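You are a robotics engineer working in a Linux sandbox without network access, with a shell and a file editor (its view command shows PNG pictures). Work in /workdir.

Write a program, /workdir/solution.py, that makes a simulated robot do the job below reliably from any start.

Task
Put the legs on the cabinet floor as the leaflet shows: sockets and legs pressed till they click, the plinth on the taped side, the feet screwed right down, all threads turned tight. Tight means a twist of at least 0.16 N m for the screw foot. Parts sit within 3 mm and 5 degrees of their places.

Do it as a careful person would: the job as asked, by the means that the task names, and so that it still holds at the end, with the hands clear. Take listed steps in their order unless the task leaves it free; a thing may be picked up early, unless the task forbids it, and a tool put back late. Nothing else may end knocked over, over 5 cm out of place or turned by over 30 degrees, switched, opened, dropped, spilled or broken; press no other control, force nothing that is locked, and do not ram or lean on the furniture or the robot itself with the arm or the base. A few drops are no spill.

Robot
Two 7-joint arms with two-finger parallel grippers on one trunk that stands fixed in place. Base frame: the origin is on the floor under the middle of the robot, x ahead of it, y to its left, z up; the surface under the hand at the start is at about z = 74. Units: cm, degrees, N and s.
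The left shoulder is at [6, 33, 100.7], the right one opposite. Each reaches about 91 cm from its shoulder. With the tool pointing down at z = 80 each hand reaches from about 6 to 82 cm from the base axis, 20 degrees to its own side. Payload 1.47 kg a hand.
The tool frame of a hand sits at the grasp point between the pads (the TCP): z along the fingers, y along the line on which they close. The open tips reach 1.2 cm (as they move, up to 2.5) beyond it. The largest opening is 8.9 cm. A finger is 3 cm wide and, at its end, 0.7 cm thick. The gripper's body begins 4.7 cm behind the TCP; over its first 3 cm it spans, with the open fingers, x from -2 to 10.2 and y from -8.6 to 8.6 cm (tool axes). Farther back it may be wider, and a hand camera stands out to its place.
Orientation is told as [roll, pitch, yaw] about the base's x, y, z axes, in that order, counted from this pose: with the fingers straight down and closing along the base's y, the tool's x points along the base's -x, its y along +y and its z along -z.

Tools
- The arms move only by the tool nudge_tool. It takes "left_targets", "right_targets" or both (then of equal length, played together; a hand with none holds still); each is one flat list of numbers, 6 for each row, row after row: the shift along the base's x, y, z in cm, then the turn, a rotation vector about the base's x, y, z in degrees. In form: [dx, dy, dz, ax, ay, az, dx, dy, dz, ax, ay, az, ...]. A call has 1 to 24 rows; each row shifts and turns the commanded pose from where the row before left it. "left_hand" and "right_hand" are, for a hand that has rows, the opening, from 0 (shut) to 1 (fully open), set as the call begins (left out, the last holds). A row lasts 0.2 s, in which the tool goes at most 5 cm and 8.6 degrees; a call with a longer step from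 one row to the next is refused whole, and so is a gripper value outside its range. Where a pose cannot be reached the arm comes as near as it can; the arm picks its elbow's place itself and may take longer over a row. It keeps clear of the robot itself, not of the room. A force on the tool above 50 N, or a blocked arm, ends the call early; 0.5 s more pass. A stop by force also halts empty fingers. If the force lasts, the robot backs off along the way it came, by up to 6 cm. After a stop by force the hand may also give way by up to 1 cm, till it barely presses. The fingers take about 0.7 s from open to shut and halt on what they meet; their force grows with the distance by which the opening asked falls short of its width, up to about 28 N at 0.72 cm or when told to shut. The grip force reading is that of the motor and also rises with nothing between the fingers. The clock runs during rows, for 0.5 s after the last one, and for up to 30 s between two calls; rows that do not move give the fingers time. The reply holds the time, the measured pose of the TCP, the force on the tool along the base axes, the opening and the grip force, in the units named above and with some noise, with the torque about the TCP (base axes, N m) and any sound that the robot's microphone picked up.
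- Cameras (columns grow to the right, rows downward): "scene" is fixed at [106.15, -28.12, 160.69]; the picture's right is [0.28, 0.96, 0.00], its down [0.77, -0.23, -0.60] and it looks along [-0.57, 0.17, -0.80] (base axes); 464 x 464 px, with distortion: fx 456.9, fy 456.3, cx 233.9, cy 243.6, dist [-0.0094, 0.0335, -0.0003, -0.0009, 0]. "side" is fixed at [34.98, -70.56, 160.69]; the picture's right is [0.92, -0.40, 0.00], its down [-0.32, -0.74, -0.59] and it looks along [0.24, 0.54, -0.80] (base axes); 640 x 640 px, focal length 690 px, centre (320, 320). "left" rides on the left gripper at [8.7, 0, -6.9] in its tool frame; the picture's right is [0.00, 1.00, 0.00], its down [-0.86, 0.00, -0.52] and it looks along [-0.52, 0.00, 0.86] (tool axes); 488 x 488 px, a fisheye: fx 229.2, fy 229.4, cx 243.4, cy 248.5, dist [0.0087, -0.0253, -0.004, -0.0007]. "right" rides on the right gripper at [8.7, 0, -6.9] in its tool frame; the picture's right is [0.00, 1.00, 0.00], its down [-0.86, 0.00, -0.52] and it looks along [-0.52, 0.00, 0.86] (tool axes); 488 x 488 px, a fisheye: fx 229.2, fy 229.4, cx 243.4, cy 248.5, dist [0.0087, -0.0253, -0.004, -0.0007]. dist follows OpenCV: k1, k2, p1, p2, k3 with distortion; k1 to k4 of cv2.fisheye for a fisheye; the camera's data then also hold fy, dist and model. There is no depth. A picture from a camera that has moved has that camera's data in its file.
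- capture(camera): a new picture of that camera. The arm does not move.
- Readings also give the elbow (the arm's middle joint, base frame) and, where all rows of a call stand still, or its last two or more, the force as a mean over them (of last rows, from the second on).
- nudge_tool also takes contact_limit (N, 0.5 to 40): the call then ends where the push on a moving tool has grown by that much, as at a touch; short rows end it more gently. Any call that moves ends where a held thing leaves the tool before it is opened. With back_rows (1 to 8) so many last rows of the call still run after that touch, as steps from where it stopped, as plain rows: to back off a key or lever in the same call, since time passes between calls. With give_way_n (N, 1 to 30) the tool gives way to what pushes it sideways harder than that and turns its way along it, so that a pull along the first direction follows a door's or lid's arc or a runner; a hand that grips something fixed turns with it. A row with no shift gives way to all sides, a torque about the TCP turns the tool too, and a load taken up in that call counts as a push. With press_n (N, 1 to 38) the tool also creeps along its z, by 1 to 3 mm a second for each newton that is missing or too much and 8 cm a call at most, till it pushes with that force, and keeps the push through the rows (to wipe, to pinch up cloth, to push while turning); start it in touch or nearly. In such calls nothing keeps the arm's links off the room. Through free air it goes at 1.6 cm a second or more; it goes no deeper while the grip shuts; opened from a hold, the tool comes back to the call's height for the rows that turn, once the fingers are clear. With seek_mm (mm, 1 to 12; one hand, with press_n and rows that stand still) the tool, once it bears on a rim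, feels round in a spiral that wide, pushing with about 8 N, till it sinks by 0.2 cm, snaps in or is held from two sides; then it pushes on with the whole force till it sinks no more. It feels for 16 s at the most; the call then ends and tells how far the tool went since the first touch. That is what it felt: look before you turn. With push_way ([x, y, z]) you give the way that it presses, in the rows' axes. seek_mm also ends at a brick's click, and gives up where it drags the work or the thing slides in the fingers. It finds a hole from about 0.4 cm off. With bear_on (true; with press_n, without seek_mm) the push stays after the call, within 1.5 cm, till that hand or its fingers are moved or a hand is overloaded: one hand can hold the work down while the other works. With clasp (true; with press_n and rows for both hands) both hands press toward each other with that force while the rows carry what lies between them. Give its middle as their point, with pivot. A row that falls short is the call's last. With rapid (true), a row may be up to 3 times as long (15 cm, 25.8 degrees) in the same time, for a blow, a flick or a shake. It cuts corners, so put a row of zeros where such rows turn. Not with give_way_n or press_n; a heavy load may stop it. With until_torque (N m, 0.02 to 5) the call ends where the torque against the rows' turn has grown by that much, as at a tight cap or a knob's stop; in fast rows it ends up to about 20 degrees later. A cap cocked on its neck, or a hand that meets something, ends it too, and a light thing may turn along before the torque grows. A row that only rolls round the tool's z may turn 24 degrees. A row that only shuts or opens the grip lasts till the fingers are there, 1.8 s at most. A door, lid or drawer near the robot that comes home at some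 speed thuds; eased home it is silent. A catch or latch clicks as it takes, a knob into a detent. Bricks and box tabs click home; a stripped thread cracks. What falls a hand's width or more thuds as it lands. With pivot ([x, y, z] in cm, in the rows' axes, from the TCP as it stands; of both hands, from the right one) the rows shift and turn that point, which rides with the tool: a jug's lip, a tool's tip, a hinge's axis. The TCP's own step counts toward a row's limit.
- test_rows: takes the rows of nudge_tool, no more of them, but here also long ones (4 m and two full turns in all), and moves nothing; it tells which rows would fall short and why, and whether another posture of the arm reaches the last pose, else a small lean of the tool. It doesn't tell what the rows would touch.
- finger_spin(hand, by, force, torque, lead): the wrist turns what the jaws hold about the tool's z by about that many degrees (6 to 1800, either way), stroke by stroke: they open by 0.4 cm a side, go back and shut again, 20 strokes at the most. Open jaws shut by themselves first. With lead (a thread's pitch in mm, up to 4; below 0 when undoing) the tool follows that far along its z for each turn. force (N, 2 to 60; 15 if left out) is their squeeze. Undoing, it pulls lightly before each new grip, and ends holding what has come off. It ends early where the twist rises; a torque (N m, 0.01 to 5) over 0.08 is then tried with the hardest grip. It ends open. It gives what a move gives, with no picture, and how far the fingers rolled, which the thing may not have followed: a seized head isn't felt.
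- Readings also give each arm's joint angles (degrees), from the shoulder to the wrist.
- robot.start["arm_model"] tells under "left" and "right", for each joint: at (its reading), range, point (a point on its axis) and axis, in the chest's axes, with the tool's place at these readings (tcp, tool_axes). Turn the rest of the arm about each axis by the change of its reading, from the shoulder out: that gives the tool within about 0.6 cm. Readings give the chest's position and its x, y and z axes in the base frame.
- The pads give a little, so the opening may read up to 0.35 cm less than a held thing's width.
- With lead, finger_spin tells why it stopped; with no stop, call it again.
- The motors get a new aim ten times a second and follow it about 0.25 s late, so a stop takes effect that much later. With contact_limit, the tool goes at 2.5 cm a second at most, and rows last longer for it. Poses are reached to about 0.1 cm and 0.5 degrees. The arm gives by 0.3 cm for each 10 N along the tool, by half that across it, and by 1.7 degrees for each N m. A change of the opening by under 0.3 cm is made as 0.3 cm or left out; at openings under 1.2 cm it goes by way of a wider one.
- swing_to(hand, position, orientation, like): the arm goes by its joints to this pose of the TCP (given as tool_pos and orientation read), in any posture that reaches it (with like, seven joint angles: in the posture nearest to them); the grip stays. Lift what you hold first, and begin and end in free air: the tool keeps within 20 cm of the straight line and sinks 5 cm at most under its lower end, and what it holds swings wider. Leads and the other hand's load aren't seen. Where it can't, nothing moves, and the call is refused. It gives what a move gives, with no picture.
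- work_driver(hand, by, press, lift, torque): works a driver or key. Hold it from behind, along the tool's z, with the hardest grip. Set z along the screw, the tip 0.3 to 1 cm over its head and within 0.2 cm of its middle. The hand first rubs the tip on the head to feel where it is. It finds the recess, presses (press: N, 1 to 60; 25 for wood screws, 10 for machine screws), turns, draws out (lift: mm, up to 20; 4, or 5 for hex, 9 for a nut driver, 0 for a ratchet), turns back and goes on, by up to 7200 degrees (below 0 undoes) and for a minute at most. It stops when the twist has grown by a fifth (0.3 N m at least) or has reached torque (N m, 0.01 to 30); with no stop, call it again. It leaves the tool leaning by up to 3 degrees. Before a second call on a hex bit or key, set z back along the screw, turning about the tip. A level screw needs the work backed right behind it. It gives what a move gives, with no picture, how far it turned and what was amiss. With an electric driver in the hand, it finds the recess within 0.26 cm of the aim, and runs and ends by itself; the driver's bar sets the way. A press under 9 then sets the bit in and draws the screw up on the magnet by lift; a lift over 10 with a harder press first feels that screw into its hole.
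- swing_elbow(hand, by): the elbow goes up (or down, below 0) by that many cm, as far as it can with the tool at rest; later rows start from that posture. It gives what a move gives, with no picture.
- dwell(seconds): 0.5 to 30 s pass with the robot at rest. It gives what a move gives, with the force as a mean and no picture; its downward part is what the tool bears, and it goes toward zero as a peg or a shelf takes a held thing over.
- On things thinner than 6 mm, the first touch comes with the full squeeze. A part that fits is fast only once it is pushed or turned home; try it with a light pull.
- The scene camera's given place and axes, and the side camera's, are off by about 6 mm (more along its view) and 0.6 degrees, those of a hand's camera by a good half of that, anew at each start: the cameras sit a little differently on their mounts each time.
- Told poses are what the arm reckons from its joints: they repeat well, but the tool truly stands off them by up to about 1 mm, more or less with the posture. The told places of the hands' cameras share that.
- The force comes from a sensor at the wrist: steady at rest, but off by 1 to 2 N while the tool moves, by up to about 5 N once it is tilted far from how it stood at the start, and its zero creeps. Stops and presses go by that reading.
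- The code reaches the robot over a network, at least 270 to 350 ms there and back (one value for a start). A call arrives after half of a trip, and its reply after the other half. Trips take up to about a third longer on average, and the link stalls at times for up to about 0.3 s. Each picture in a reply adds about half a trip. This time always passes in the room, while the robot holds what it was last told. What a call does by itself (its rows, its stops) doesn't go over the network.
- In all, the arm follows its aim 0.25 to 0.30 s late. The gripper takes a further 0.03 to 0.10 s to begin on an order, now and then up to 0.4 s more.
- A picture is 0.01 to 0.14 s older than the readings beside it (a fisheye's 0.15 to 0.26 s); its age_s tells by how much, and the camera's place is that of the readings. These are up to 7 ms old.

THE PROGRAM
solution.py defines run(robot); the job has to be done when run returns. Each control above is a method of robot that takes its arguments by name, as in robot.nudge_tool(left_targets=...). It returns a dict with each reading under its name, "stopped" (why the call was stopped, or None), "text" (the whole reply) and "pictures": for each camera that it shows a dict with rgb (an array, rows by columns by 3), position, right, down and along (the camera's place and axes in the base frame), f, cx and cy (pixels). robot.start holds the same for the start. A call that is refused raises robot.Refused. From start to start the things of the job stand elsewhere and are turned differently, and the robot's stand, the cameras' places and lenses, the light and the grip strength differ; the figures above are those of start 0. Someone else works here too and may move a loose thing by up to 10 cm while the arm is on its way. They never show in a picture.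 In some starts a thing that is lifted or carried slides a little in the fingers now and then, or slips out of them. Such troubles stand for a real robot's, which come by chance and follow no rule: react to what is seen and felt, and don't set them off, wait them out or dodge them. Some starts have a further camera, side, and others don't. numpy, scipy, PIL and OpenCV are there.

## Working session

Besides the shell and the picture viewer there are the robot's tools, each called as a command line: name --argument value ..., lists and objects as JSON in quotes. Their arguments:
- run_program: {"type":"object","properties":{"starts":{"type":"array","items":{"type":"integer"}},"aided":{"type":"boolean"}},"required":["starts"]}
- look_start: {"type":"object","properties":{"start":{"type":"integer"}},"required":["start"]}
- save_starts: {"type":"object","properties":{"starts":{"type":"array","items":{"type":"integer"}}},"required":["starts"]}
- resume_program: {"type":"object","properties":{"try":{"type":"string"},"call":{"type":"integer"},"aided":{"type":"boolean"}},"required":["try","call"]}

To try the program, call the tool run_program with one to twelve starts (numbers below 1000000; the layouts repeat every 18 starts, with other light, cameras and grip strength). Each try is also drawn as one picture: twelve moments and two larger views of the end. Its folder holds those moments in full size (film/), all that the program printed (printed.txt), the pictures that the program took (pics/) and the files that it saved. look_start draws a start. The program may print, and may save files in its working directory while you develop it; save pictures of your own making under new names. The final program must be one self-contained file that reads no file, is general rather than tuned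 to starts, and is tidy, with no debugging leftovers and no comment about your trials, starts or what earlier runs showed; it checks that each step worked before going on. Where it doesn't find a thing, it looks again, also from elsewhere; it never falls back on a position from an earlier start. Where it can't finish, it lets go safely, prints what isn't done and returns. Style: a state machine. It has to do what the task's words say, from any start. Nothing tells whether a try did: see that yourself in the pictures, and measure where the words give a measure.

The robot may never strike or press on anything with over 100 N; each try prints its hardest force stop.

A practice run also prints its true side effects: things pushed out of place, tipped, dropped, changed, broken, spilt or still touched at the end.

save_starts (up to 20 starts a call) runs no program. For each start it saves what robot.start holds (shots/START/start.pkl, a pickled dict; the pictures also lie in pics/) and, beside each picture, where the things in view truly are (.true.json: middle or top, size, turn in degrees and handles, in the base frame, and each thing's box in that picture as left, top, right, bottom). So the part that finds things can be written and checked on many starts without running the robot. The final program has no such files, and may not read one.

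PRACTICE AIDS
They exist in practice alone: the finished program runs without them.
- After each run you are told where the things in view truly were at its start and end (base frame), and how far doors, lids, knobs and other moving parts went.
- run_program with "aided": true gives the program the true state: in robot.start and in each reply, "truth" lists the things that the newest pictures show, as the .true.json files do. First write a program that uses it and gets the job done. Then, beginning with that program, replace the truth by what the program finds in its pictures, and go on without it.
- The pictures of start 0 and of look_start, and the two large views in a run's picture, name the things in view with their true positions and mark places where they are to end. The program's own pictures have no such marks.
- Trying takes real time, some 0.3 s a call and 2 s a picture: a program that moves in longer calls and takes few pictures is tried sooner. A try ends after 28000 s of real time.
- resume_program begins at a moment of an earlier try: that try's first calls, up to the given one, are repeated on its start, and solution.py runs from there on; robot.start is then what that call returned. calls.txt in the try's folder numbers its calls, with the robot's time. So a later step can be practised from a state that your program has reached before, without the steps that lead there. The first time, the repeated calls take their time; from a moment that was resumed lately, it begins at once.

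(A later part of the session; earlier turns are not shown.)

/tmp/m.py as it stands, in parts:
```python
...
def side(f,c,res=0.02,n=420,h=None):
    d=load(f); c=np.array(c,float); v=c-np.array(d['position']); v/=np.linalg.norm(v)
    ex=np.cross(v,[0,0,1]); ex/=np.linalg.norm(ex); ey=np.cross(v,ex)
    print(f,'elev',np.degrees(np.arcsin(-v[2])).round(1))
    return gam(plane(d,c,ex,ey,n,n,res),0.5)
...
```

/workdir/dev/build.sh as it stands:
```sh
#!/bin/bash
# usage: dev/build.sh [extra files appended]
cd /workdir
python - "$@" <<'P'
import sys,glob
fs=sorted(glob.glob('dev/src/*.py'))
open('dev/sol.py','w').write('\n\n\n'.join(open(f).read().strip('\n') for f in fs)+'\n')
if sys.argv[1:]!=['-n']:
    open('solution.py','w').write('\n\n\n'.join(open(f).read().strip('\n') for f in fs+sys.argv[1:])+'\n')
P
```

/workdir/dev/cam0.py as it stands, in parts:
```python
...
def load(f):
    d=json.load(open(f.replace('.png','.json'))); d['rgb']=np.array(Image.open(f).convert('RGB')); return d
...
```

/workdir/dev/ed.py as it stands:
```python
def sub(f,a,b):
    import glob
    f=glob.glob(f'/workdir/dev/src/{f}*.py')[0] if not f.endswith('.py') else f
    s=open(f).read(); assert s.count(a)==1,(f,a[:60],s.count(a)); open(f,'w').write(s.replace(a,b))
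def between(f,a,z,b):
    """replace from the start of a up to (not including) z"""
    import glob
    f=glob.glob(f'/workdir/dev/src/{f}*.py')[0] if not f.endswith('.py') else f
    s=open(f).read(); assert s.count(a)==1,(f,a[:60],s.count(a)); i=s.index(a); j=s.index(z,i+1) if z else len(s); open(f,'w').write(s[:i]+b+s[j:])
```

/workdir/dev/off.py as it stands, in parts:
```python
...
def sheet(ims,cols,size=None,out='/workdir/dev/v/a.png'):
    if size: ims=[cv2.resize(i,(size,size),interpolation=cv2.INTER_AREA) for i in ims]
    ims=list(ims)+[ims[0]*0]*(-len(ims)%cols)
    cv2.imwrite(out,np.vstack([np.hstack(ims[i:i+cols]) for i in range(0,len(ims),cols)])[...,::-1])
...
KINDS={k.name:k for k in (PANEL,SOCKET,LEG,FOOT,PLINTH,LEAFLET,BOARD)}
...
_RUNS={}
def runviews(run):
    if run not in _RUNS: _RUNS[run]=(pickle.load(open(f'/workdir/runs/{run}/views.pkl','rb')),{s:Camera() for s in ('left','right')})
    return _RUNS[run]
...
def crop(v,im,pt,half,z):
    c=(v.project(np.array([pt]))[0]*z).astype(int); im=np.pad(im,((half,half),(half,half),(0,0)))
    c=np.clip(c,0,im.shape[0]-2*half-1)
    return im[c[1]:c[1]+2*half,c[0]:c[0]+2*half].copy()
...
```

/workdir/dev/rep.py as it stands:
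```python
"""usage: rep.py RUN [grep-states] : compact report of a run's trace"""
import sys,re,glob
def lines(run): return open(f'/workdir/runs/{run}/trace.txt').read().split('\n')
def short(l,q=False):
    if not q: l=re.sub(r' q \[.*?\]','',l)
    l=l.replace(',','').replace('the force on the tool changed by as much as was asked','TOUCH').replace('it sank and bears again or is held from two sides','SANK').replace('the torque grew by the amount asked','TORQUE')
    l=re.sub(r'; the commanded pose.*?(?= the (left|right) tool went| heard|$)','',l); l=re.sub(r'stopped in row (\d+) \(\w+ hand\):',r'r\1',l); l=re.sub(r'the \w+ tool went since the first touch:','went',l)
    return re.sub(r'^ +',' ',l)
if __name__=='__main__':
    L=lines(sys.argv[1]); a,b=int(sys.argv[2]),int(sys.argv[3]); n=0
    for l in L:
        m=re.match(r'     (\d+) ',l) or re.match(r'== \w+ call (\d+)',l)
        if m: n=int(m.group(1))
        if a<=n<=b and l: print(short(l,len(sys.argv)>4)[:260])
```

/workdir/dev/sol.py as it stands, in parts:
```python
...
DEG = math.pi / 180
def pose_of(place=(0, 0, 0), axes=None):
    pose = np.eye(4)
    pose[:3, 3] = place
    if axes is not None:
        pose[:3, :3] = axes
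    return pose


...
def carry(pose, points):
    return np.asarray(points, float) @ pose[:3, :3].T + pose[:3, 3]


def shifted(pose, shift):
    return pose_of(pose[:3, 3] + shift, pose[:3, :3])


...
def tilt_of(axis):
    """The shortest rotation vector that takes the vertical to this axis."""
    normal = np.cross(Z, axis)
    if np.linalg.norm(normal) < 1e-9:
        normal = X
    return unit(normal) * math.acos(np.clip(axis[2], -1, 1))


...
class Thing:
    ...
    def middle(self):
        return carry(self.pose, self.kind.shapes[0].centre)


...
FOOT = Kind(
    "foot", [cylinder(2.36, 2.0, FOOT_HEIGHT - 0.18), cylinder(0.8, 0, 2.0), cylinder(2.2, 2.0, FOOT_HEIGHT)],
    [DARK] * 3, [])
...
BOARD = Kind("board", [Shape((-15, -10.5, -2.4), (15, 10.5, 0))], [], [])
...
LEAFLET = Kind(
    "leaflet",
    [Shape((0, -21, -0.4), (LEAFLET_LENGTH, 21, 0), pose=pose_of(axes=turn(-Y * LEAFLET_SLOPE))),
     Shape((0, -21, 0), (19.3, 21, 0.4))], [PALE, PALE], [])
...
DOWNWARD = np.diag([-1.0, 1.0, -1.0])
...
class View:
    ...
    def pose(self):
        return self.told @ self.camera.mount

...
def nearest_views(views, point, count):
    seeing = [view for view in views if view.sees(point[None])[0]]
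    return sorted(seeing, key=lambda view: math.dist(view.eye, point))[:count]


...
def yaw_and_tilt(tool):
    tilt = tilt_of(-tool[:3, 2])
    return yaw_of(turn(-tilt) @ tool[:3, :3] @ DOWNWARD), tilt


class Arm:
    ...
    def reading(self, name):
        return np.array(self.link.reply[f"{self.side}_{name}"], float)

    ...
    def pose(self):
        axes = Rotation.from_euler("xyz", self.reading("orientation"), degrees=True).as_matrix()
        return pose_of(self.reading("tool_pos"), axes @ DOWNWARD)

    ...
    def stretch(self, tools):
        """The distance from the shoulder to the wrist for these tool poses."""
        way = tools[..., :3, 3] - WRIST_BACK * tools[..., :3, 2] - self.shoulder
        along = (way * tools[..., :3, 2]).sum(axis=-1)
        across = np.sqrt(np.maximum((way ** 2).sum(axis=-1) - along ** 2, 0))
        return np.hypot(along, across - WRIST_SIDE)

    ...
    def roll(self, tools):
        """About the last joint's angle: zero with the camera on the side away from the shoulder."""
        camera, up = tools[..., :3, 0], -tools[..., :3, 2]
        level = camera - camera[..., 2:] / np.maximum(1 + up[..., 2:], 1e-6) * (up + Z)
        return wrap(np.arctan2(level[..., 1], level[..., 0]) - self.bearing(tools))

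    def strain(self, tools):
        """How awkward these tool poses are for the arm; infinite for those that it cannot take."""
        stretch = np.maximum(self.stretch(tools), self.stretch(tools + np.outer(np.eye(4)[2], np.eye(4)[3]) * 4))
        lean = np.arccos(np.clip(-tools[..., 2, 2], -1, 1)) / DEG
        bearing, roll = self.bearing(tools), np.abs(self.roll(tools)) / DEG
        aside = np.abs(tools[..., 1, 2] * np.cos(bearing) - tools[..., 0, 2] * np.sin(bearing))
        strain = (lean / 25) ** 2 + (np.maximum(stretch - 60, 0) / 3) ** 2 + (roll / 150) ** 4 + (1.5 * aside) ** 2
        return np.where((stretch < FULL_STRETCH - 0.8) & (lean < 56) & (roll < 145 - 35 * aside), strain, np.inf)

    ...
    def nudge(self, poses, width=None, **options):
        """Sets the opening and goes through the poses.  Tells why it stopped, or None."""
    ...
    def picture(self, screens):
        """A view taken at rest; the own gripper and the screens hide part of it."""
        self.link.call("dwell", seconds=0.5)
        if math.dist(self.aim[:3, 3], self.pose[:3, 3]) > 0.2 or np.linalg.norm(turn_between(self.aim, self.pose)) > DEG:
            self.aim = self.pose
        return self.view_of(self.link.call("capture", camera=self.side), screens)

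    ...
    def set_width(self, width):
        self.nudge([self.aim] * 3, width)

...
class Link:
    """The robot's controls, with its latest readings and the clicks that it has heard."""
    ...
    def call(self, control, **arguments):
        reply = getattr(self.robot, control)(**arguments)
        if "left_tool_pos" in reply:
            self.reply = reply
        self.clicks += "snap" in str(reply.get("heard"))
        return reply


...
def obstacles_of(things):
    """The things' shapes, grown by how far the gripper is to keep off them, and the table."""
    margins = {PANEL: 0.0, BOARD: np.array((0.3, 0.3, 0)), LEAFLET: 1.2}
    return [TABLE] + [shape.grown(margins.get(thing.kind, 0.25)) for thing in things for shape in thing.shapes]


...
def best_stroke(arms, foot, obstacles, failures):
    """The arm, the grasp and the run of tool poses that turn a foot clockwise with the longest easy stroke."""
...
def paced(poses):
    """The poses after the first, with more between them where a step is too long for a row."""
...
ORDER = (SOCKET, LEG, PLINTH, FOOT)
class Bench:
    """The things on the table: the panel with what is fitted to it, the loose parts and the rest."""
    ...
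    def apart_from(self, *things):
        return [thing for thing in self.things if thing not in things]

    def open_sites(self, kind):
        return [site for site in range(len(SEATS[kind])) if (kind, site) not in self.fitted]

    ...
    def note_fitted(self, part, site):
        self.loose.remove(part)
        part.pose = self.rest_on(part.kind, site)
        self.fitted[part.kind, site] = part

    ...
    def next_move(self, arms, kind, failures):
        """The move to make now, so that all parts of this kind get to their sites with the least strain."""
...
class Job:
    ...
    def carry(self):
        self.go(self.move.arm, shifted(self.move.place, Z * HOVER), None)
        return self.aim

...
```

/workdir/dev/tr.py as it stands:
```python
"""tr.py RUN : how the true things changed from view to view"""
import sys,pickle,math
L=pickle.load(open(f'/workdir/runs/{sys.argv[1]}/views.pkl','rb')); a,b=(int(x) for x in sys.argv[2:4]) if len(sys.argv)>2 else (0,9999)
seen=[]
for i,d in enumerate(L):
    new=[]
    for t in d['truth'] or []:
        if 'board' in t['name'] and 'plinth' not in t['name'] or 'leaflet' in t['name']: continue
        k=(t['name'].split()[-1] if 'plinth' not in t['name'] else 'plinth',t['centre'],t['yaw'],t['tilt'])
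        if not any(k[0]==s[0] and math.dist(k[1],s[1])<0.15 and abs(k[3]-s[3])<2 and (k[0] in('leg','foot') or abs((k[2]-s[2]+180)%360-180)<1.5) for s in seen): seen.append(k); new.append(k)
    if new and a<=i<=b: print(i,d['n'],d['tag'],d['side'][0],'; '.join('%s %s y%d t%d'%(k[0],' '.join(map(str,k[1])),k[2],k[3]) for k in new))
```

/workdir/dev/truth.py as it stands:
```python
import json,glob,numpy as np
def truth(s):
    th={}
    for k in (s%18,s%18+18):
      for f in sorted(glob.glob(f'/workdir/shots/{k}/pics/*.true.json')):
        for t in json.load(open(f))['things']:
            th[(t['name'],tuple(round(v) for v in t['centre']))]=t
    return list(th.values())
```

View /workdir/dev/v/a.png

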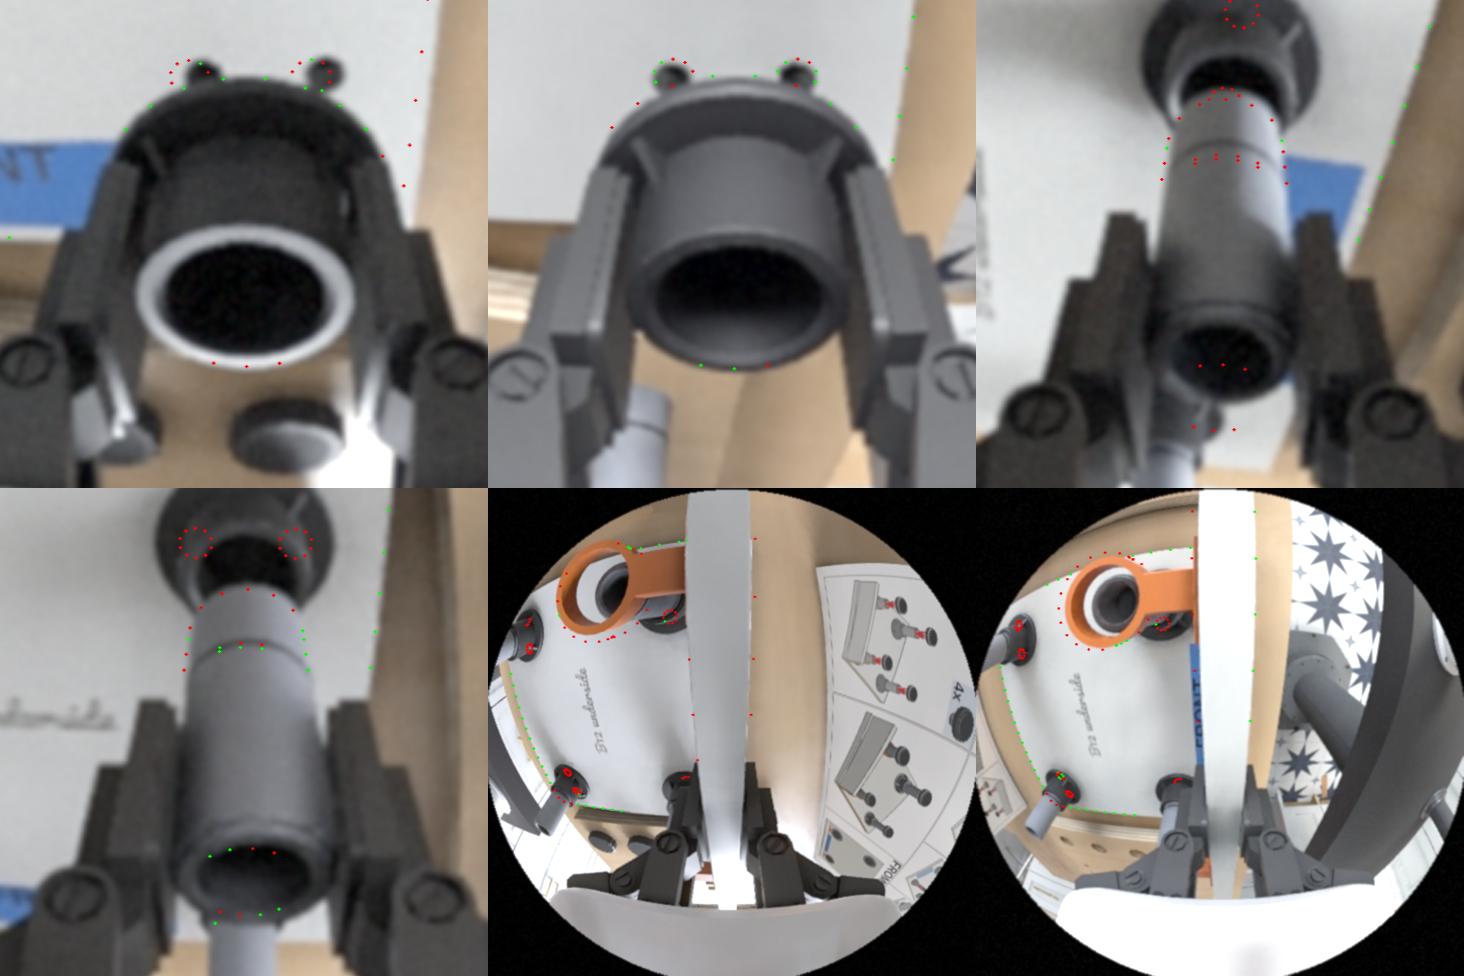

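```bash
cd /workdir/dev; cat > x3.py <<'E'
from off import *
import glob,os
MID={'socket':(0,0,.85),'leg':(0,0,3.9),'foot':(0,0,1.6),'plinth':(0,2.8,3.4)}
for run in sorted(glob.glob('/workdir/runs/%s_*'%sys.argv[1])):
    run=os.path.basename(run); L,_=runviews(run); out=[]
    for i,d in enumerate(L):
        if d['tag']=='aim' and L[i-1]['tag']=='pick' and d['held'] is not None and d['part'] is not None and d['truth']:
            k=d['things'][d['part']][0]; p=d['tool']@d['held']; c=carry(p,MID[k])
            T=[t for t in d['truth'] if (k in t['name'].split()[-1] or k=='plinth' and 'plinth' in t['name'])]
            if not T: continue
            t=min(T,key=lambda t:math.dist(t['centre'],c)); e=np.array(t['centre'])-c
            tilt=np.linalg.norm(tilt_of(p[:3,2]))/DEG
            if np.linalg.norm(e)>0.24 or abs(t['tilt']-tilt)>2.5: out.append('%d %s tool%s base_z %.2f dT%.0f l%.0f'%(i,k,np.round(e@d['tool'][:3,:3],2),e[2],t['tilt']-tilt,np.linalg.norm(yaw_and_tilt(d['tool'])[1])/DEG))
    print(run,'; '.join(out)); _RUNS=None
    import off; off._RUNS.clear()
E
python x3.py 011; python rep.py 011_start9 196 203 | cut -c1-330;  python tr.py 011_start9 20 42 | cut -c1-200|tail -8; python tr.py 011_start14 100 400 | cut -c1-200 | grep -v "aim" | tail -12
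```

```text
011_start0 19 socket tool[ 0.22 -0.09  0.15] base_z -0.11 dT-0 l10; 35 plinth tool[ 0.27 -0.04  0.02] base_z -0.02 dT-0 l0
011_start1 55 socket tool[-0.3   0.01 -0.09] base_z -0.10 dT24 l35; 91 socket tool[-0.25  0.07  0.  ] base_z -0.11 dT24 l25
011_start11 25 leg tool[-0.24  0.06 -0.09] base_z 0.04 dT-0 l10
011_start13 
011_start14 88 socket tool[-0.38 -0.    0.03] base_z -0.27 dT24 l40
011_start16 27 leg tool[ 0.07 -0.12  0.32] base_z -0.29 dT2 l42
011_start17 
011_start2 70 leg tool[0.05 0.17 0.86] base_z -0.86 dT-0 l0; 73 leg tool[-0.26  0.08  0.22] base_z -0.26 dT-0 l10
011_start4 
011_start5 31 leg tool[-0.19  0.23  0.82] base_z -0.82 dT1 l0; 51 leg tool[-0.06  0.05 -0.25] base_z 0.25 dT-0 l0
011_start8 51 plinth tool[0.02 0.   0.26] base_z -0.26 dT-0 l0
011_start9 
 196 392.0 l nudge 3 left_ha=0.0 [70.84 13.31 82.68] [0.3 9.8 159.8] F [-0.2 0.0 0.1] T [-0.02 -0.01 -0.01] w 2.75  stops so far: 1 the hardest at 50 N
 197 394.1 l nudge 5  [70.86 13.32 87.69] [0.3 9.9 159.8] F [0.2 0.0 0.0] T [0.01 0.03 -0.01] w 2.75  stops so far: 1 the hardest at 50 N
== carry call 197 clock 394.1
 200 397.3 l nudge 11  [59.93 -12.51 88.49] [0.3 9.7 142.4] F [0.2 0.5 0.0] T [-0.05 0.02 -0.02] w 0.0 r10 the held thing left the tool
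 TROUBLE the left arm stopped: r10 the held thing left the tool
 SETBACK the left arm stopped: r10 the held thing left the tool
== recover call 200 clock 397.3
 201 398.8 l nudge 3  [59.86 -12.52 92.97] [0.4 9.7 142.3] F [0.0 0.2 -0.3] T [-0.03 -0.01 -0.02] w 0.0  stops so far: 1 the hardest at 50 N
== survey call 201 clock 398.8
21 154 aim l socket 55.9 -18.8 81.6 y-173 t0
22 168 pick l panel 65.6 -9.2 74.9 y-172 t0; socket 76.2 -16.4 76.6 y-172 t0; socket 74.1 -0.5 76.6 y8 t0; socket 57.4 -18.9 76.7 y-172 t0
23 178 aim l socket 54.5 -2.6 81.5 y-174 t0
24 192 pick l panel 66.4 -9.7 74.9 y-173 t0; socket 77.0 -16.9 76.6 y-173 t0; socket 74.9 -1.1 76.6 y7 t0; socket 56.1 -3.5 76.7 y-173 t0; socket 58.1 -19.3 76.7 y-173 t0
25 206 survey l leg 64.1 -11.6 77.2 y-165 t90
40 290 aim r leg 58.1 -19.4 85.1 y-128 t1
41 305 pick l leg 58.1 -19.4 80.1 y-128 t0
42 315 aim l leg 65.8 -5.7 82.1 y-82 t90
134 843 survey l socket 77.7 6.1 77.8 y155 t0
149 935 survey l socket 65.6 -1.3 77.7 y-118 t24
164 1020 survey r socket 65.0 -3.9 77.7 y-125 t24
180 1126 pick l socket 61.7 -13.2 76.7 y-91 t0
182 1146 survey l panel 69.5 -4.0 74.9 y-93 t0; socket 77.5 -14.0 76.7 y-93 t0; socket 62.6 5.8 76.7 y-93 t1; socket 61.5 -13.0 76.7 y-93 t0; socket 78.0 5.7 77.8 y153 t0
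```

```bash
cd /workdir/dev; python - <<'E'
from rep import *
import re
for run in ('011_start11','011_start0','011_start2','011_start4','011_start16','011_start17','010_start6'):
    L=lines(run); idx=[i for i,l in enumerate(L) if l.startswith('== screw')]
    for i0 in idx[:4 if '010' in run else 1]:
        out=[]
        for l in L[i0+1:]:
            if l.startswith('== '): break
            m=re.search(r'nudge (\d+) (.*?) \[(.*?)\] \[(.*?)\] F \[(.*?)\] T \[(.*?)\] w (\S+) q \[(.*?)\] ?(.*)',l)
            if not m: continue
            T=float(m[6].split(',')[2]); F=[float(x) for x in m[5].split(',')]; yaw=float(m[4].split(',')[2])
            if 'until' in m[2]: out.append('|S%s y%.0f T%.2f F%.0f/%.0f'%('!' if 'torque grew' in m[9] else '',yaw,T,(F[0]**2+F[1]**2)**.5,F[2]))
            elif m[1]=='3' and not m[2].strip(): out.append('%.2f'%T)
        print(run,' '.join(out)[:620]); print()
E
```

```text
011_start11 |S y74 T0.02 F3/4 |S y74 T0.02 F3/5 |S y74 T0.03 F2/4 |S y73 T0.02 F3/4 |S y74 T0.03 F3/4 |S y73 T0.02 F3/4 |S y73 T0.03 F2/4 |S y73 T0.03 F2/4 |S y73 T0.04 F2/3 |S y74 T0.03 F2/4 |S y73 T0.02 F2/4 |S y74 T0.03 F2/4 |S y74 T0.03 F1/4 |S! y170 T-0.20 F0/1 0.19 0.21 0.24 0.25 0.27 0.29 0.27 0.54 0.86 0.94 0.87 0.87 0.83 0.77 0.63 0.76 0.85 0.83 0.87 0.86 |S! y-127 T-0.20 F2/1 0.26 0.56 0.62 0.72 0.84 0.85 0.88 1.06 1.12 1.00 0.96 0.95 0.89 0.85 0.61 0.67 0.78 0.91 1.04 1.07 |S! y-127 T-0.23 F2/1 0.28 0.28 0.76 0.72 0.63 0.74 0.89 0.99 1.06 1.13 1.02 1.00 0.95 0.93 0.72 0.74 0.77 0.83 0.84 0.98 |S! y-128 T-0.32 F2/1

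011_start0 |S y45 T0.03 F2/3 |S y45 T0.03 F3/4 |S y45 T0.02 F1/3 |S y45 T0.02 F1/4 |S y45 T0.02 F1/4 |S y46 T0.03 F2/4 |S y45 T0.04 F3/4 |S y157 T0.01 F2/2 |S! y142 T-0.21 F2/0 0.21 0.21 0.25 0.25 0.26 0.27 0.27 0.61 0.66 0.78 0.82 0.84 0.82 0.80 0.82 0.82 0.80 0.85 0.89 1.04 |S! y-35 T-0.22 F2/0 0.27 0.27 0.37 0.81 0.71 0.60 0.70 0.86 0.91 0.91 0.98 1.11 0.99 0.96 0.92 0.86 0.80 0.59 0.66 0.77 |S! y-35 T-0.22 F1/1 0.24 0.26 0.36 0.89 0.83 0.81 0.60 0.69 0.79 0.91 1.05 1.17 1.04 0.98 0.91 0.88 0.78 0.61 0.66 0.77 |S! y-35 T-0.13 F1/0 0.26 0.31 0.89 0.87 0.84 0.80 0.62 0.70 0.82 0.95 1.08 1.18 1.04 0.97 0.93 0.88 0.81 0.63 0

011_start2 |S y58 T0.05 F4/4 |S y57 T0.05 F4/4 |S y58 T0.03 F4/3 |S y57 T0.04 F4/4 |S y58 T0.05 F2/4 |S y57 T0.05 F3/4 |S y58 T0.04 F4/4 |S y170 T0.05 F2/4 |S! y153 T-0.20 F2/1 0.22 0.24 0.26 0.28 0.28 0.29 0.28 0.62 0.69 0.77 0.87 0.88 0.88 0.90 0.94 0.84 0.99 1.13 1.02 0.97 |S! y-23 T-0.23 F2/1 0.01

011_start4 |S y154 T0.10 F3/2 |S y154 T0.12 F2/2 |S y154 T0.08 F2/3 |S y154 T0.07 F2/3 |S y154 T0.09 F2/2 |S y154 T0.07 F2/2 |S y154 T0.08 F3/2 |S y154 T0.09 F2/3 |S y154 T0.11 F2/2 |S y154 T0.08 F2/3 |S y154 T0.09 F2/2 |S y154 T0.07 F2/2 |S y154 T0.08 F2/1 |S y154 T0.07 F2/2 |S y154 T0.06 F1/2 |S y154 T0.08 F2/2 |S y154 T0.08 F2/2 |S y154 T0.09 F2/2 |S y154 T0.08 F2/2 |S y155 T0.05 F2/3 |S y155 T0.06 F1/3 |S! y-158 T-0.19 F1/0 0.26 0.26 0.31 0.31 0.30 0.69 0.79 0.87 0.89 0.97 0.89 0.87 0.88 0.99 0.97 1.06 1.03 0.94 0.93 0.92 |S! y-106 T-0.23 F0/0 0.27 0.26 0.68 0.76 0.89 0.96 1.05 1.06 0.89 0.86 0.85 0.81 0.77 0.61 0.69 0.

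011_start16 |S y61 T0.03 F4/5 |S y61 T0.00 F3/5 |S y61 T0.03 F3/4 |S y61 T0.02 F3/3 |S y61 T0.03 F1/4 |S y61 T0.02 F3/5 |S y61 T0.02 F2/4 |S y173 T0.03 F2/3 |S! y156 T-0.23 F2/2 0.17 0.21 0.23 0.25 0.27 0.27 0.33 0.77 0.64 0.73 0.84 0.91 0.85 0.96 0.91 0.83 0.94 0.93 1.08 0.96 |S! y-20 T-0.12 F1/0 0.23 0.60 0.82 0.75 0.57 0.66 0.77 0.92 1.01 1.08 0.99 0.93 0.86 0.84 0.82 0.74 0.60 0.73 0.84 0.92 |S! y-20 T-0.16 F1/0 0.26 0.26 0.76 0.76 0.73 0.61 0.70 0.83 0.95 1.02 1.11 0.97 0.92 0.84 0.81 0.78 0.59 0.66 0.74 0.81 |S! y-20 T-0.09 F1/0 0.26 0.56 0.86 0.80 0.75 0.59 0.70 0.75 0.82 0.87 0.81 0.40 0.43 0.49 0.60 0.61 0.22 0.25 0

011_start17 |S y73 T0.06 F4/2 |S y74 T0.05 F2/4 |S y74 T0.05 F2/3 |S y74 T0.05 F2/3 |S y74 T0.06 F2/4 |S y74 T0.06 F3/3 |S y74 T0.06 F2/3 |S y-174 T0.04 F3/3 |S! y166 T-0.22 F1/1 0.03

010_start6 -0.01 |S y88 T0.01 F3/-0 |S y0 T-0.01 F0/-2 |S y88 T0.02 F2/0 |S y0 T-0.01 F0/-1 |S y88 T-0.01 F0/-3 |S y-0 T0.02 F2/-3 |S y88 T-0.02 F2/-2 |S y-0 T0.01 F0/-5 |S y87 T0.03 F3/-0 |S y-0 T0.02 F3/-0 |S y88 T0.01 F2/-0 |S y-0 T0.03 F0/-0 |S y88 T-0.01 F2/-2 |S y-0 T0.04 F0/-3 |S! y88 T0.08 F1/-0 -0.01

010_start6 |S y138 T0.02 F1/0 |S y50 T0.01 F1/-2 |S y138 T0.00 F2/0 |S y50 T0.02 F1/-2 |S y138 T0.05 F1/-0 |S y50 T0.02 F1/0 |S y138 T0.10 F4/-0 |S y50 T0.06 F3/0 |S y138 T0.08 F5/2 |S y50 T0.04 F3/2 |S y138 T0.07 F6/2 |S y50 T0.06 F3/2 |S y138 T0.08 F6/0 |S y50 T0.07 F4/0 |S! y140 T-0.23 F1/0 0.03

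010_start6 |S y158 T0.03 F3/0 |S y70 T0.03 F2/0 |S y158 T0.04 F3/0 |S y70 T0.03 F1/-2 |S y158 T0.03 F1/-2 |S y70 T0.05 F0/-3 |S y158 T0.04 F2/0 |S y70 T0.04 F1/-1 |S y158 T0.05 F2/-2 |S y70 T0.06 F1/-3 |S y158 T0.04 F1/-2 |S y70 T0.05 F0/-3 |S y158 T0.04 F2/-2 |S y70 T0.06 F0/-3 |S y158 T0.05 F1/-2 |S! y138 T-0.25 F1/0 0.03

010_start6 |S y138 T0.01 F3/-2 |S y50 T0.06 F2/-3 |S y138 T0.03 F2/-2 |S y50 T0.06 F0/-4 |S y138 T0.05 F1/-2 |S y50 T0.06 F0/-5 |S y138 T0.03 F1/-1 |S y50 T0.04 F1/-4 |S y138 T0.00 F2/-2 |S y50 T0.05 F1/-3 |S y138 T0.05 F1/-2 |S y50 T0.05 F1/-5 |S y138 T0.06 F4/-2 |S y50 T0.07 F1/-4 |S! y138 T0.14 F0/-0 0.03
```

```bash
cd /workdir/dev; grep -A16 "== take_stock" ../runs/011_start13/trace.txt | grep -v "^     [0-9]" | cut -c1-70 | head -19 | tr '\n' ';' | sed 's/  */ /g'; echo; python - <<'E'
import pickle,re,glob,numpy as np
s=pickle.load(open(glob.glob('/workdir/shots/*/start.pkl')[0],'rb'))
print([ (j if not isinstance(j,dict) else j) for j in [s['arm_model']['left']['range']]])
from sol import *
class A(Arm):
    def __init__(s,side): s.shoulder=np.array([6,33 if side=='l' else -33,100.7]); s.outward=1 if side=='l' else -1
rows=[]
for f in glob.glob('/workdir/runs/011_*/trace.txt'):
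    for l in open(f):
        m=re.search(r' ([lr]) dwell 0 \S+ \[(.*?)\] \[(.*?)\] F.* q \[(.*?)\]',l)
        if m:
            a=A(m[1]); p=pose_of(eval(m[2]),Rotation.from_euler('xyz',eval(m[3]),degrees=True).as_matrix()@DOWNWARD); q=eval(m[4])
            r=a.outward*a.roll(p)/DEG; rows.append((r,(q[6]-r+180)%360-180,a.stretch(p),np.linalg.norm(yaw_and_tilt(p)[1])/DEG,*q))
R=np.array(rows)
for lo,hi in ((0,45),(45,52),(52,58),(58,66)):
    k=(R[:,2]>=lo)&(R[:,2]<hi); print('stretch',lo,hi,k.sum(),'J7-roll pct',np.percentile(R[k,1],[0,5,50,95,100]).round())
print(np.percentile(R[:,4:],[0,2,50,98,100],axis=0))
E
```

```text
== take_stock call 88 clock 108.6; stock 66.1s missing []; panel (55.73 -2.15 75.80 y-0.8 t0.0); leaflet (77.22 -5.69 74.00 y0.3 t0.0); board (56.98 24.71 76.40 y0.4 t0.0); board (58.01 -31.13 76.40 y-2.9 t0.0); plinth (57.68 -37.56 76.34 y-3.0 t0.0); socket (53.25 29.52 76.40 y90.4 t0.0); socket (60.63 29.55 76.40 y90.4 t0.0); socket (45.86 29.48 76.40 y90.4 t0.0); socket (68.05 29.60 76.40 y90.4 t0.0); foot (62.01 -25.13 74.70 y0.0 t0.0); foot (69.39 -25.51 74.70 y0.0 t0.0); foot (54.63 -24.76 74.70 y0.0 t0.0); foot (47.25 -24.38 74.70 y0.0 t0.0); leg (73.80 13.62 75.43 y75.8 t90.0); leg (60.72 18.70 75.40 y0.0 t0.0);--;== take_stock call 322 clock 550.0;
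[[[-175.0, 175.0], [-116.0, 118.0], [-175.0, 175.0], [-3.0, 181.0], [-175.0, 175.0], [-95.0, 178.0], [-175.0, 175.0]]]
stretch 0 45 645 J7-roll pct [-151.  -18.   -0.   15.   48.]
stretch 45 52 799 J7-roll pct [-54.  -4.   7.  18.  34.]
stretch 52 58 704 J7-roll pct [-32.  -5.   4.  18.  45.]
stretch 58 66 1083 J7-roll pct [-28.  -9.   4.  15.  36.]
[[-158.   -77.  -113.    22.   -66.   -23.  -162. ]
 [-113.2  -27.6  -29.4   56.   -36.    19.  -124. ]
 [   3.    26.    20.    93.    -6.    67.     9. ]
 [  49.    56.   116.   137.    40.    85.   124. ]
 [ 136.    84.   155.   177.   157.   117.   146. ]]
```

```bash
cd /workdir/dev; for f in t3 t4 t5 t6; do echo "# $f $(wc -l < $f.py)"; head -c 300 $f.py; echo; done; cat t6.py | head -40; grep -c . truth.py; grep "leaflet" truth.txt | head -3; ls ../shots
```

```text
# t3 24
from off import *
from scipy.optimize import least_squares
for s,f in sets():
    V,th=loaded(s); P=th[0]
    res=[]
    cams=[V[0].camera,V[1].camera]; m0=[c.mount.copy() for c in cams]; p0=P.pose.copy()
    base=[(v.focus.copy(),v.centre.copy(),np.array(v.picture['dist']).copy()) for v in V]
    M
# t4 38
from off import *
import collections
G=collections.defaultdict(list)
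for s,f in sets():
    V,th=loaded(s); P=th[0]
    th=[t for t in th if t.kind in (PANEL,PLINTH,LEAFLET) or (t.kind is LEG and t.pose[2,2]<0.5 and t.pose[0,3]<93)]+true_parts(s)
    slab=Shape((0,-200,0),(200,200,76.4))
    lw=[];p
# t5 8
from off import *
V,th=loaded(int(sys.argv[1]))
parts=find_parts(V,th[0],th[:3],(SOCKET,LEG,FOOT))
last=None
for x,y,f,a,p in sol.DEBUG:
    if (x,y)!=last: print('\n',x,y,end=': ')
    last=(x,y)
    print('%s%s z%.1f t%.0f %.2f %.2f |'%('*'*(p in parts),p.kind.name[0],p.pose[2,3],np.linalg.norm(ti
# t6 4
from off import *
import cProfile,pstats
V,th=loaded(4); B=Bench(); B.panel=th[0]; B.leaflet=th[1]
cProfile.run('B.take_stock(V)','/tmp/prof'); pstats.Stats('/tmp/prof').sort_stats('cumtime').print_stats(16)

from off import *
import cProfile,pstats
V,th=loaded(4); B=Bench(); B.panel=th[0]; B.leaflet=th[1]
cProfile.run('B.take_stock(V)','/tmp/prof'); pstats.Stats('/tmp/prof').sort_stats('cumtime').print_stats(16)
8
0
1
10
11
12
13
14
15
16
17
18
19
2
20
21
22
23
24
25
26
27
28
29
3
30
31
32
33
34
35
4
5
6
7
8
9
```

```bash
cd /workdir/dev; cat > plan.py <<'E'
"""offline: plan whole jobs from the first stock of runs. usage: plan.py [layouts]"""
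from off import *
import os,time,copy
class FakeArm(Arm):
    def __init__(s,side): s.side=side; s.outward=1 if side=='left' else -1; s.shoulder=np.array([6,33*s.outward,100.7])
def stocks():
    f='/workdir/dev/v/stocks.pkl'; S=pickle.load(open(f,'rb')) if os.path.exists(f) else {}
    for r in sorted(glob.glob('/workdir/runs/0[1-9]*_start*/views.pkl')):
        lay=int(r.split('start')[1].split('/')[0])%18
        if lay not in S:
            L=pickle.load(open(r,'rb')); d=[d for d in L if d['tag']=='pick']
            if d: S[lay]=d[0]['things']
    for s,(m,th) in pickle.load(open('/workdir/dev/v/found.pkl','rb')).items():
        if s%18 not in S and len(th)>=15: S[s%18]=th
    pickle.dump(S,open(f,'wb')); return S
def bench_of(things):
    B=Bench(); T=[Thing(KINDS[n],p.copy()) for n,p in things]
    B.panel=T[0]; B.leaflet=([t for t in T if t.kind is LEAFLET] or [None])[0]
    B.boards=([t for t in T if t.kind is BOARD]+[None,None])[:2]; B.loose=[t for t in T if t.kind in ORDER]; return B
def lean(t): return round(np.linalg.norm(yaw_and_tilt(t)[1])/DEG)
ARMS=[FakeArm('left'),FakeArm('right')]
def simulate(B):
    out=[]
    for kind in ORDER:
        for _ in range(8):
            if not B.open_sites(kind): break
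            m=B.next_move(ARMS,kind,[])
            if not m: out.append(kind.name[0]+':NONE'); break
            if m.cost>2.9 or m.end.site is None: out.append('%s%s%s c%.0f l%d>%d r%d>%d'%(kind.name[0],'-' if m.end.site is None else m.end.site,m.arm.side[0].upper(),m.cost,lean(m.pick),lean(m.place),m.arm.roll(m.pick)/DEG,m.arm.roll(m.place)/DEG))
            if m.end.site is None: m.start.part.pose=m.end.part.pose
            else:
                B.note_fitted(m.start.part,m.end.site)
                if kind is FOOT:
                    try:
                        a,g,t=best_stroke(ARMS,m.start.part,obstacles_of(B.apart_from(m.start.part)),[])
                        if len(t)<15: out.append('stroke%d l%d'%(len(t)*10-10,lean(t[0])))
                    except Trouble: out.append('stroke NONE')
    return out
if __name__=='__main__':
    S=stocks()
    for lay in [int(a) for a in sys.argv[1:]] or sorted(S):
        t=time.time(); print(lay,'; '.join(simulate(bench_of(S[lay]))),'(%.0fs)'%(time.time()-t),flush=True)
E
python - <<'E'
from ed import *
sub('50','(roll / 150) ** 4 + (1.5 * aside) ** 2','(roll / 140) ** 8 + (1.5 * aside) ** 2')
sub('50','(roll < 145 - 35 * aside)','(roll < 165 - 50 * aside)')
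E
./build.sh -n; export OMP_NUM_THREADS=1 OPENBLAS_NUM_THREADS=1; python -c "
import plan; print(sorted(plan.stocks()))"; python plan.py 0 1 2 4 5 6 8 > v/p1.txt & python plan.py 9 10 11 13 14 16 17 > v/p2.txt; wait; cat v/p1.txt v/p2.txt
```

```text
[0, 1, 2, 4, 5, 6, 8, 9, 10, 11, 13, 14, 16, 17]
0 l-L c3 l10>10 r9>-19; l2R c9 l48>42 r11>2 (27s)
1 s3L c4 l25>25 r-3>35; l:NONE; f2L c3 l20>20 r-1>-2 (47s)
2 l-R c8 l40>0 r-46>-112; l2R c13 l40>50 r-32>114 (48s)
4 s2L c5 l30>30 r13>33; s3R c3 l20>20 r-47>-7; l-L c10 l40>20 r-19>-5; l2R c11 l48>42 r44>-118; f2R c4 l25>25 r2>0; stroke100 l30; stroke130 l25 (23s)
5 l-L c4 l20>0 r-4>94; l3L c11 l48>42 r6>-109 (25s)
6 l-L c3 l10>0 r11>82; l0L c10 l48>42 r-10>47 (25s)
8 l0R c11 l40>50 r-27>1 (14s)
9 s2R c3 l20>20 r42>-8; l-L c7 l30>10 r15>-74; l0L c11 l48>42 r27>-114; f:NONE (198s)
10 l-L c5 l20>10 r13>-23; l1R c9 l48>42 r13>4 (25s)
11  (15s)
13 l:NONE (57s)
14 s3R c7 l35>35 r-60>-20; l2L c11 l48>42 r-6>-117; f2L c4 l25>25 r2>0; stroke120 l35; stroke130 l25 (15s)
16 l-L c6 l20>10 r16>125; l1R c10 l48>42 r-38>-2 (25s)
17 l-L c3 l10>0 r20>-15; l0R c9 l54>36 r17>2; f2R c3 l30>20 r20>-2 (26s)
```

```bash
cd /workdir/dev; python - <<'E'
from plan import *
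S=stocks()
for lay in (1,13,9):
    B=bench_of(S[lay]); print(lay,'leaflet',pr(B.leaflet.pose),'boards',[pr(b.pose) for b in B.boards],[ (p.kind.name,pr(p.pose),p.middle.round(1)) for p in B.loose if p.pose[2,2]<0.9], len(B.loose))
ims=[]
for run,pt in (('011_start1',(85,22,75)),('011_start13',(75,17,75)),('011_start9',None)):
    L,_=runviews(run)
    if pt is None: pt=[p for p in bench_of(S[9]).loose if p.kind is FOOT and p.pose[2,2]<0.9][0].middle
    pt=np.array(pt,float)
    V=nearest_views([rv(run,i) for i in range(16)],pt,2)
    for v in V[:1]: ims.append(crop(v,cv2.resize(v.picture['rgb'],None,fx=2,fy=2,interpolation=cv2.INTER_CUBIC),pt,220,2))
sheet(ims,3)
E
```

```text
1 leaflet (91.72 -4.10 74.00 yaw -8.3 tilt 0.0) boards ['(67.55 26.58 76.40 yaw -4.8 tilt 0.0)', '(68.86 -31.92 76.40 yaw -1.4 tilt 0.0)'] [('leg', '(85.24 17.96 75.43 yaw 94.5 tilt 90.0)', array([84.9, 21.8, 75.4]))] 13
13 leaflet (77.22 -5.69 74.00 yaw 0.3 tilt 0.0) boards ['(56.98 24.71 76.40 yaw 0.4 tilt 0.0)', '(58.01 -31.13 76.40 yaw -2.9 tilt 0.0)'] [('leg', '(73.80 13.62 75.43 yaw 75.8 tilt 90.0)', array([74.8, 17.4, 75.4]))] 13
9 leaflet (89.71 -5.13 74.00 yaw 2.7 tilt 0.0) boards ['(67.56 19.45 76.40 yaw -2.9 tilt 0.0)', '(64.29 -37.66 76.40 yaw 2.5 tilt 0.0)'] [('leg', '(85.82 21.19 75.43 yaw -88.2 tilt 90.0)', array([85.9, 17.3, 75.4])), ('foot', '(79.53 -30.18 74.61 yaw 5.5 tilt 50.0)', array([ 81.4, -30. ,  76.2]))] 13
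```

View /workdir/dev/v/a.png

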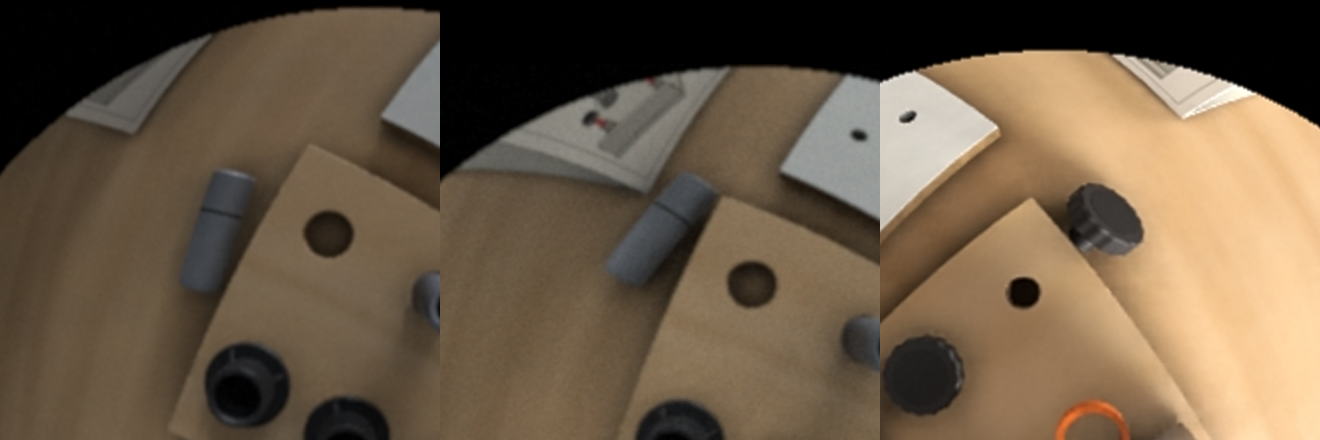

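```bash
cd /workdir; sed -n '134,141p;163,168p' runs/011_start5/calls.txt | cut -c1-120; cat > dev/e5.py <<'E'
def run(robot):
    import pickle
    st=dict(robot.start); 
    class A(Arm):
        def __init__(s,link,side): s.link,s.side=link,side; s.aim=s.pose
    link=Link(robot); arm=A(link,'left' if abs(link.reply['left_width']-3.92)<0.2 else 'right')
    def show(t): print(t,link.reply['clock'],arm.reading('tool_pos'),arm.reading('orientation'),'F',arm.reading('force'),'T',arm.reading('torque'),arm.width,link.reply['stopped'],link.reply.get('heard'))
    show('start')
    for i in range(9):
        F=arm.reading('force')
        if link.clicks or F[2]>40: break
        goal=shifted(arm.aim,np.array([0.03*F[0],0.03*F[1],-min(0.6,(43-F[2])/20)]))
        arm.nudge(paced([arm.aim,goal])+[goal]*2); show('step')
    link.call('dwell',seconds=0.5); show('dwell')
    arm.nudge(paced([arm.aim,arm.pose])+[arm.pose]*2); show('eased')
    arm.set_width(5.8); show('open')
E
dev/build.sh dev/e5.py
```

```text
134 212.4 s nudge_tool
135 214.9 s nudge_tool
136 218.5 s nudge_tool
137 219.8 s dwell
138 224.5 s nudge_tool
139 225.8 s dwell
140 227.4 s nudge_tool
141 228.8 s nudge_tool
163 270.4 s nudge_tool
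164 273.7 s nudge_tool
165 275.0 s dwell
166 280.0 s nudge_tool
167 281.3 s dwell
168 283.7 s nudge_tool
```

resume_program --try "011_start5" --call 165

```text
start 5: the program ran to its end; ended at 288 s after 8 calls; force stops 0; side effects: none; picture: runs/012_start5/film.png
truly, at the start (base frame, cm): cabinet floor panel middle [59.7, -13.5, 74.9], turned 6.0 degrees; plinth board middle [62.4, -46.0, 79.8], turned 4.0 degrees; leg socket middle [51.5, 18.9, 77.2], turned -90.0 degrees; cabinet leg middle [51.4, 8.1, 79.3], turned -90.0 degrees; screw foot middle [50.7, -37.0, 76.3], turned -86.0 degrees; leg socket middle [58.9, 18.9, 77.2], turned -90.0 degrees; cabinet leg middle [58.8, 8.1, 79.3], turned -90.0 degrees; screw foot middle [58.1, -36.5, 76.3], turned -86.0 degrees; leg socket middle [66.3, 18.9, 77.2], turned -90.0 degrees; cabinet leg middle [66.2, 8.1, 79.3], turned -90.0 degrees; screw foot middle [65.5, -36.0, 76.3], turned -86.0 degrees; leg socket middle [73.7, 18.9, 77.2], turned -90.0 degrees; cabinet leg middle [82.3, 14.7, 75.4], turned -18.0 degrees; screw foot middle [72.9, -35.6, 76.3], turned -86.0 degrees; leg board middle [62.6, 14.1, 75.2], turned -90.0 degrees; foot board middle [62.2, -42.5, 76.1], turned -86.0 degrees
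truly, at the end (base frame, cm): cabinet floor panel middle [60.0, -13.6, 74.9], turned 8.0 degrees; plinth board middle [62.4, -46.0, 79.8], turned 4.0 degrees; leg socket middle [70.4, -19.7, 77.1], turned 8.0 degrees; cabinet leg middle [51.4, 8.1, 79.3], turned -90.0 degrees; screw foot middle [50.7, -37.0, 76.3], turned -86.0 degrees; leg socket middle [58.9, 18.9, 77.2], turned -90.0 degrees; cabinet leg middle [58.8, 8.1, 79.3], turned -90.0 degrees; screw foot middle [58.1, -36.5, 76.3], turned -86.0 degrees; leg socket middle [68.3, -3.9, 76.7], turned -172.0 degrees; cabinet leg middle [66.2, 8.1, 79.3], turned -90.0 degrees; screw foot middle [65.5, -36.0, 76.3], turned -86.0 degrees; leg socket middle [51.6, -22.3, 76.7], turned -172.0 degrees; cabinet leg middle [82.3, 14.7, 75.4], turned -18.0 degrees; screw foot middle [72.9, -35.6, 76.3], turned -86.0 degrees; foot board middle [62.2, -42.5, 76.1], turned -86.0 degrees; leg board middle [62.6, 14.1, 75.2], turned -90.0 degrees
start 275.0 [ 51.55 -22.3   79.44] [ 0.  10.9 97.8] F [-0.9 -2.4 -0.3] T [-0.17 -0.11  0.12] 3.92 None None
step 276.4 [ 51.56 -22.3   79.44] [ 0.  10.8 97.8] F [-3.7  2.7  8.4] T [0.   0.09 0.18] 3.92 None None
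step 277.9 [ 51.56 -22.29  79.44] [ 0.  11.  97.8] F [-3.4  3.  15. ] T [ 0.03  0.17 -0.18] 3.92 None None
step 279.3 [ 51.55 -22.29  79.43] [-0.2 11.2 97.9] F [-4.7  5.6 22. ] T [ 0.08  0.2  -0.07] 3.92 None None
step 280.8 [ 51.54 -22.29  79.33] [-0.4 11.8 97.9] F [-3.9  2.8 26.7] T [ 0.03  0.14 -0.02] 3.92 None None
step 282.2 [ 51.54 -22.14  78.79] [-0.2 11.3 98.1] F [-2.7  4.5 28.1] T [ 0.28  0.48 -0.06] 3.92 None snap
dwell 283.5 [ 51.54 -22.14  78.79] [-0.2 11.4 98.1] F [-2.9  4.4 27.9] T [ 0.2   0.43 -0.06] 3.92 None None
eased 285.0 [ 51.5  -22.08  78.81] [-0.2 11.  98. ] F [-1.2 -2.4  0.4] T [-0.07 -0.03  0.05] 3.92 None None
open 287.4 [ 51.57 -22.02  78.66] [-0.2 11.  98. ] F [0.  0.1 0.2] T [-0.02  0.    0.01] 5.8 None None
```

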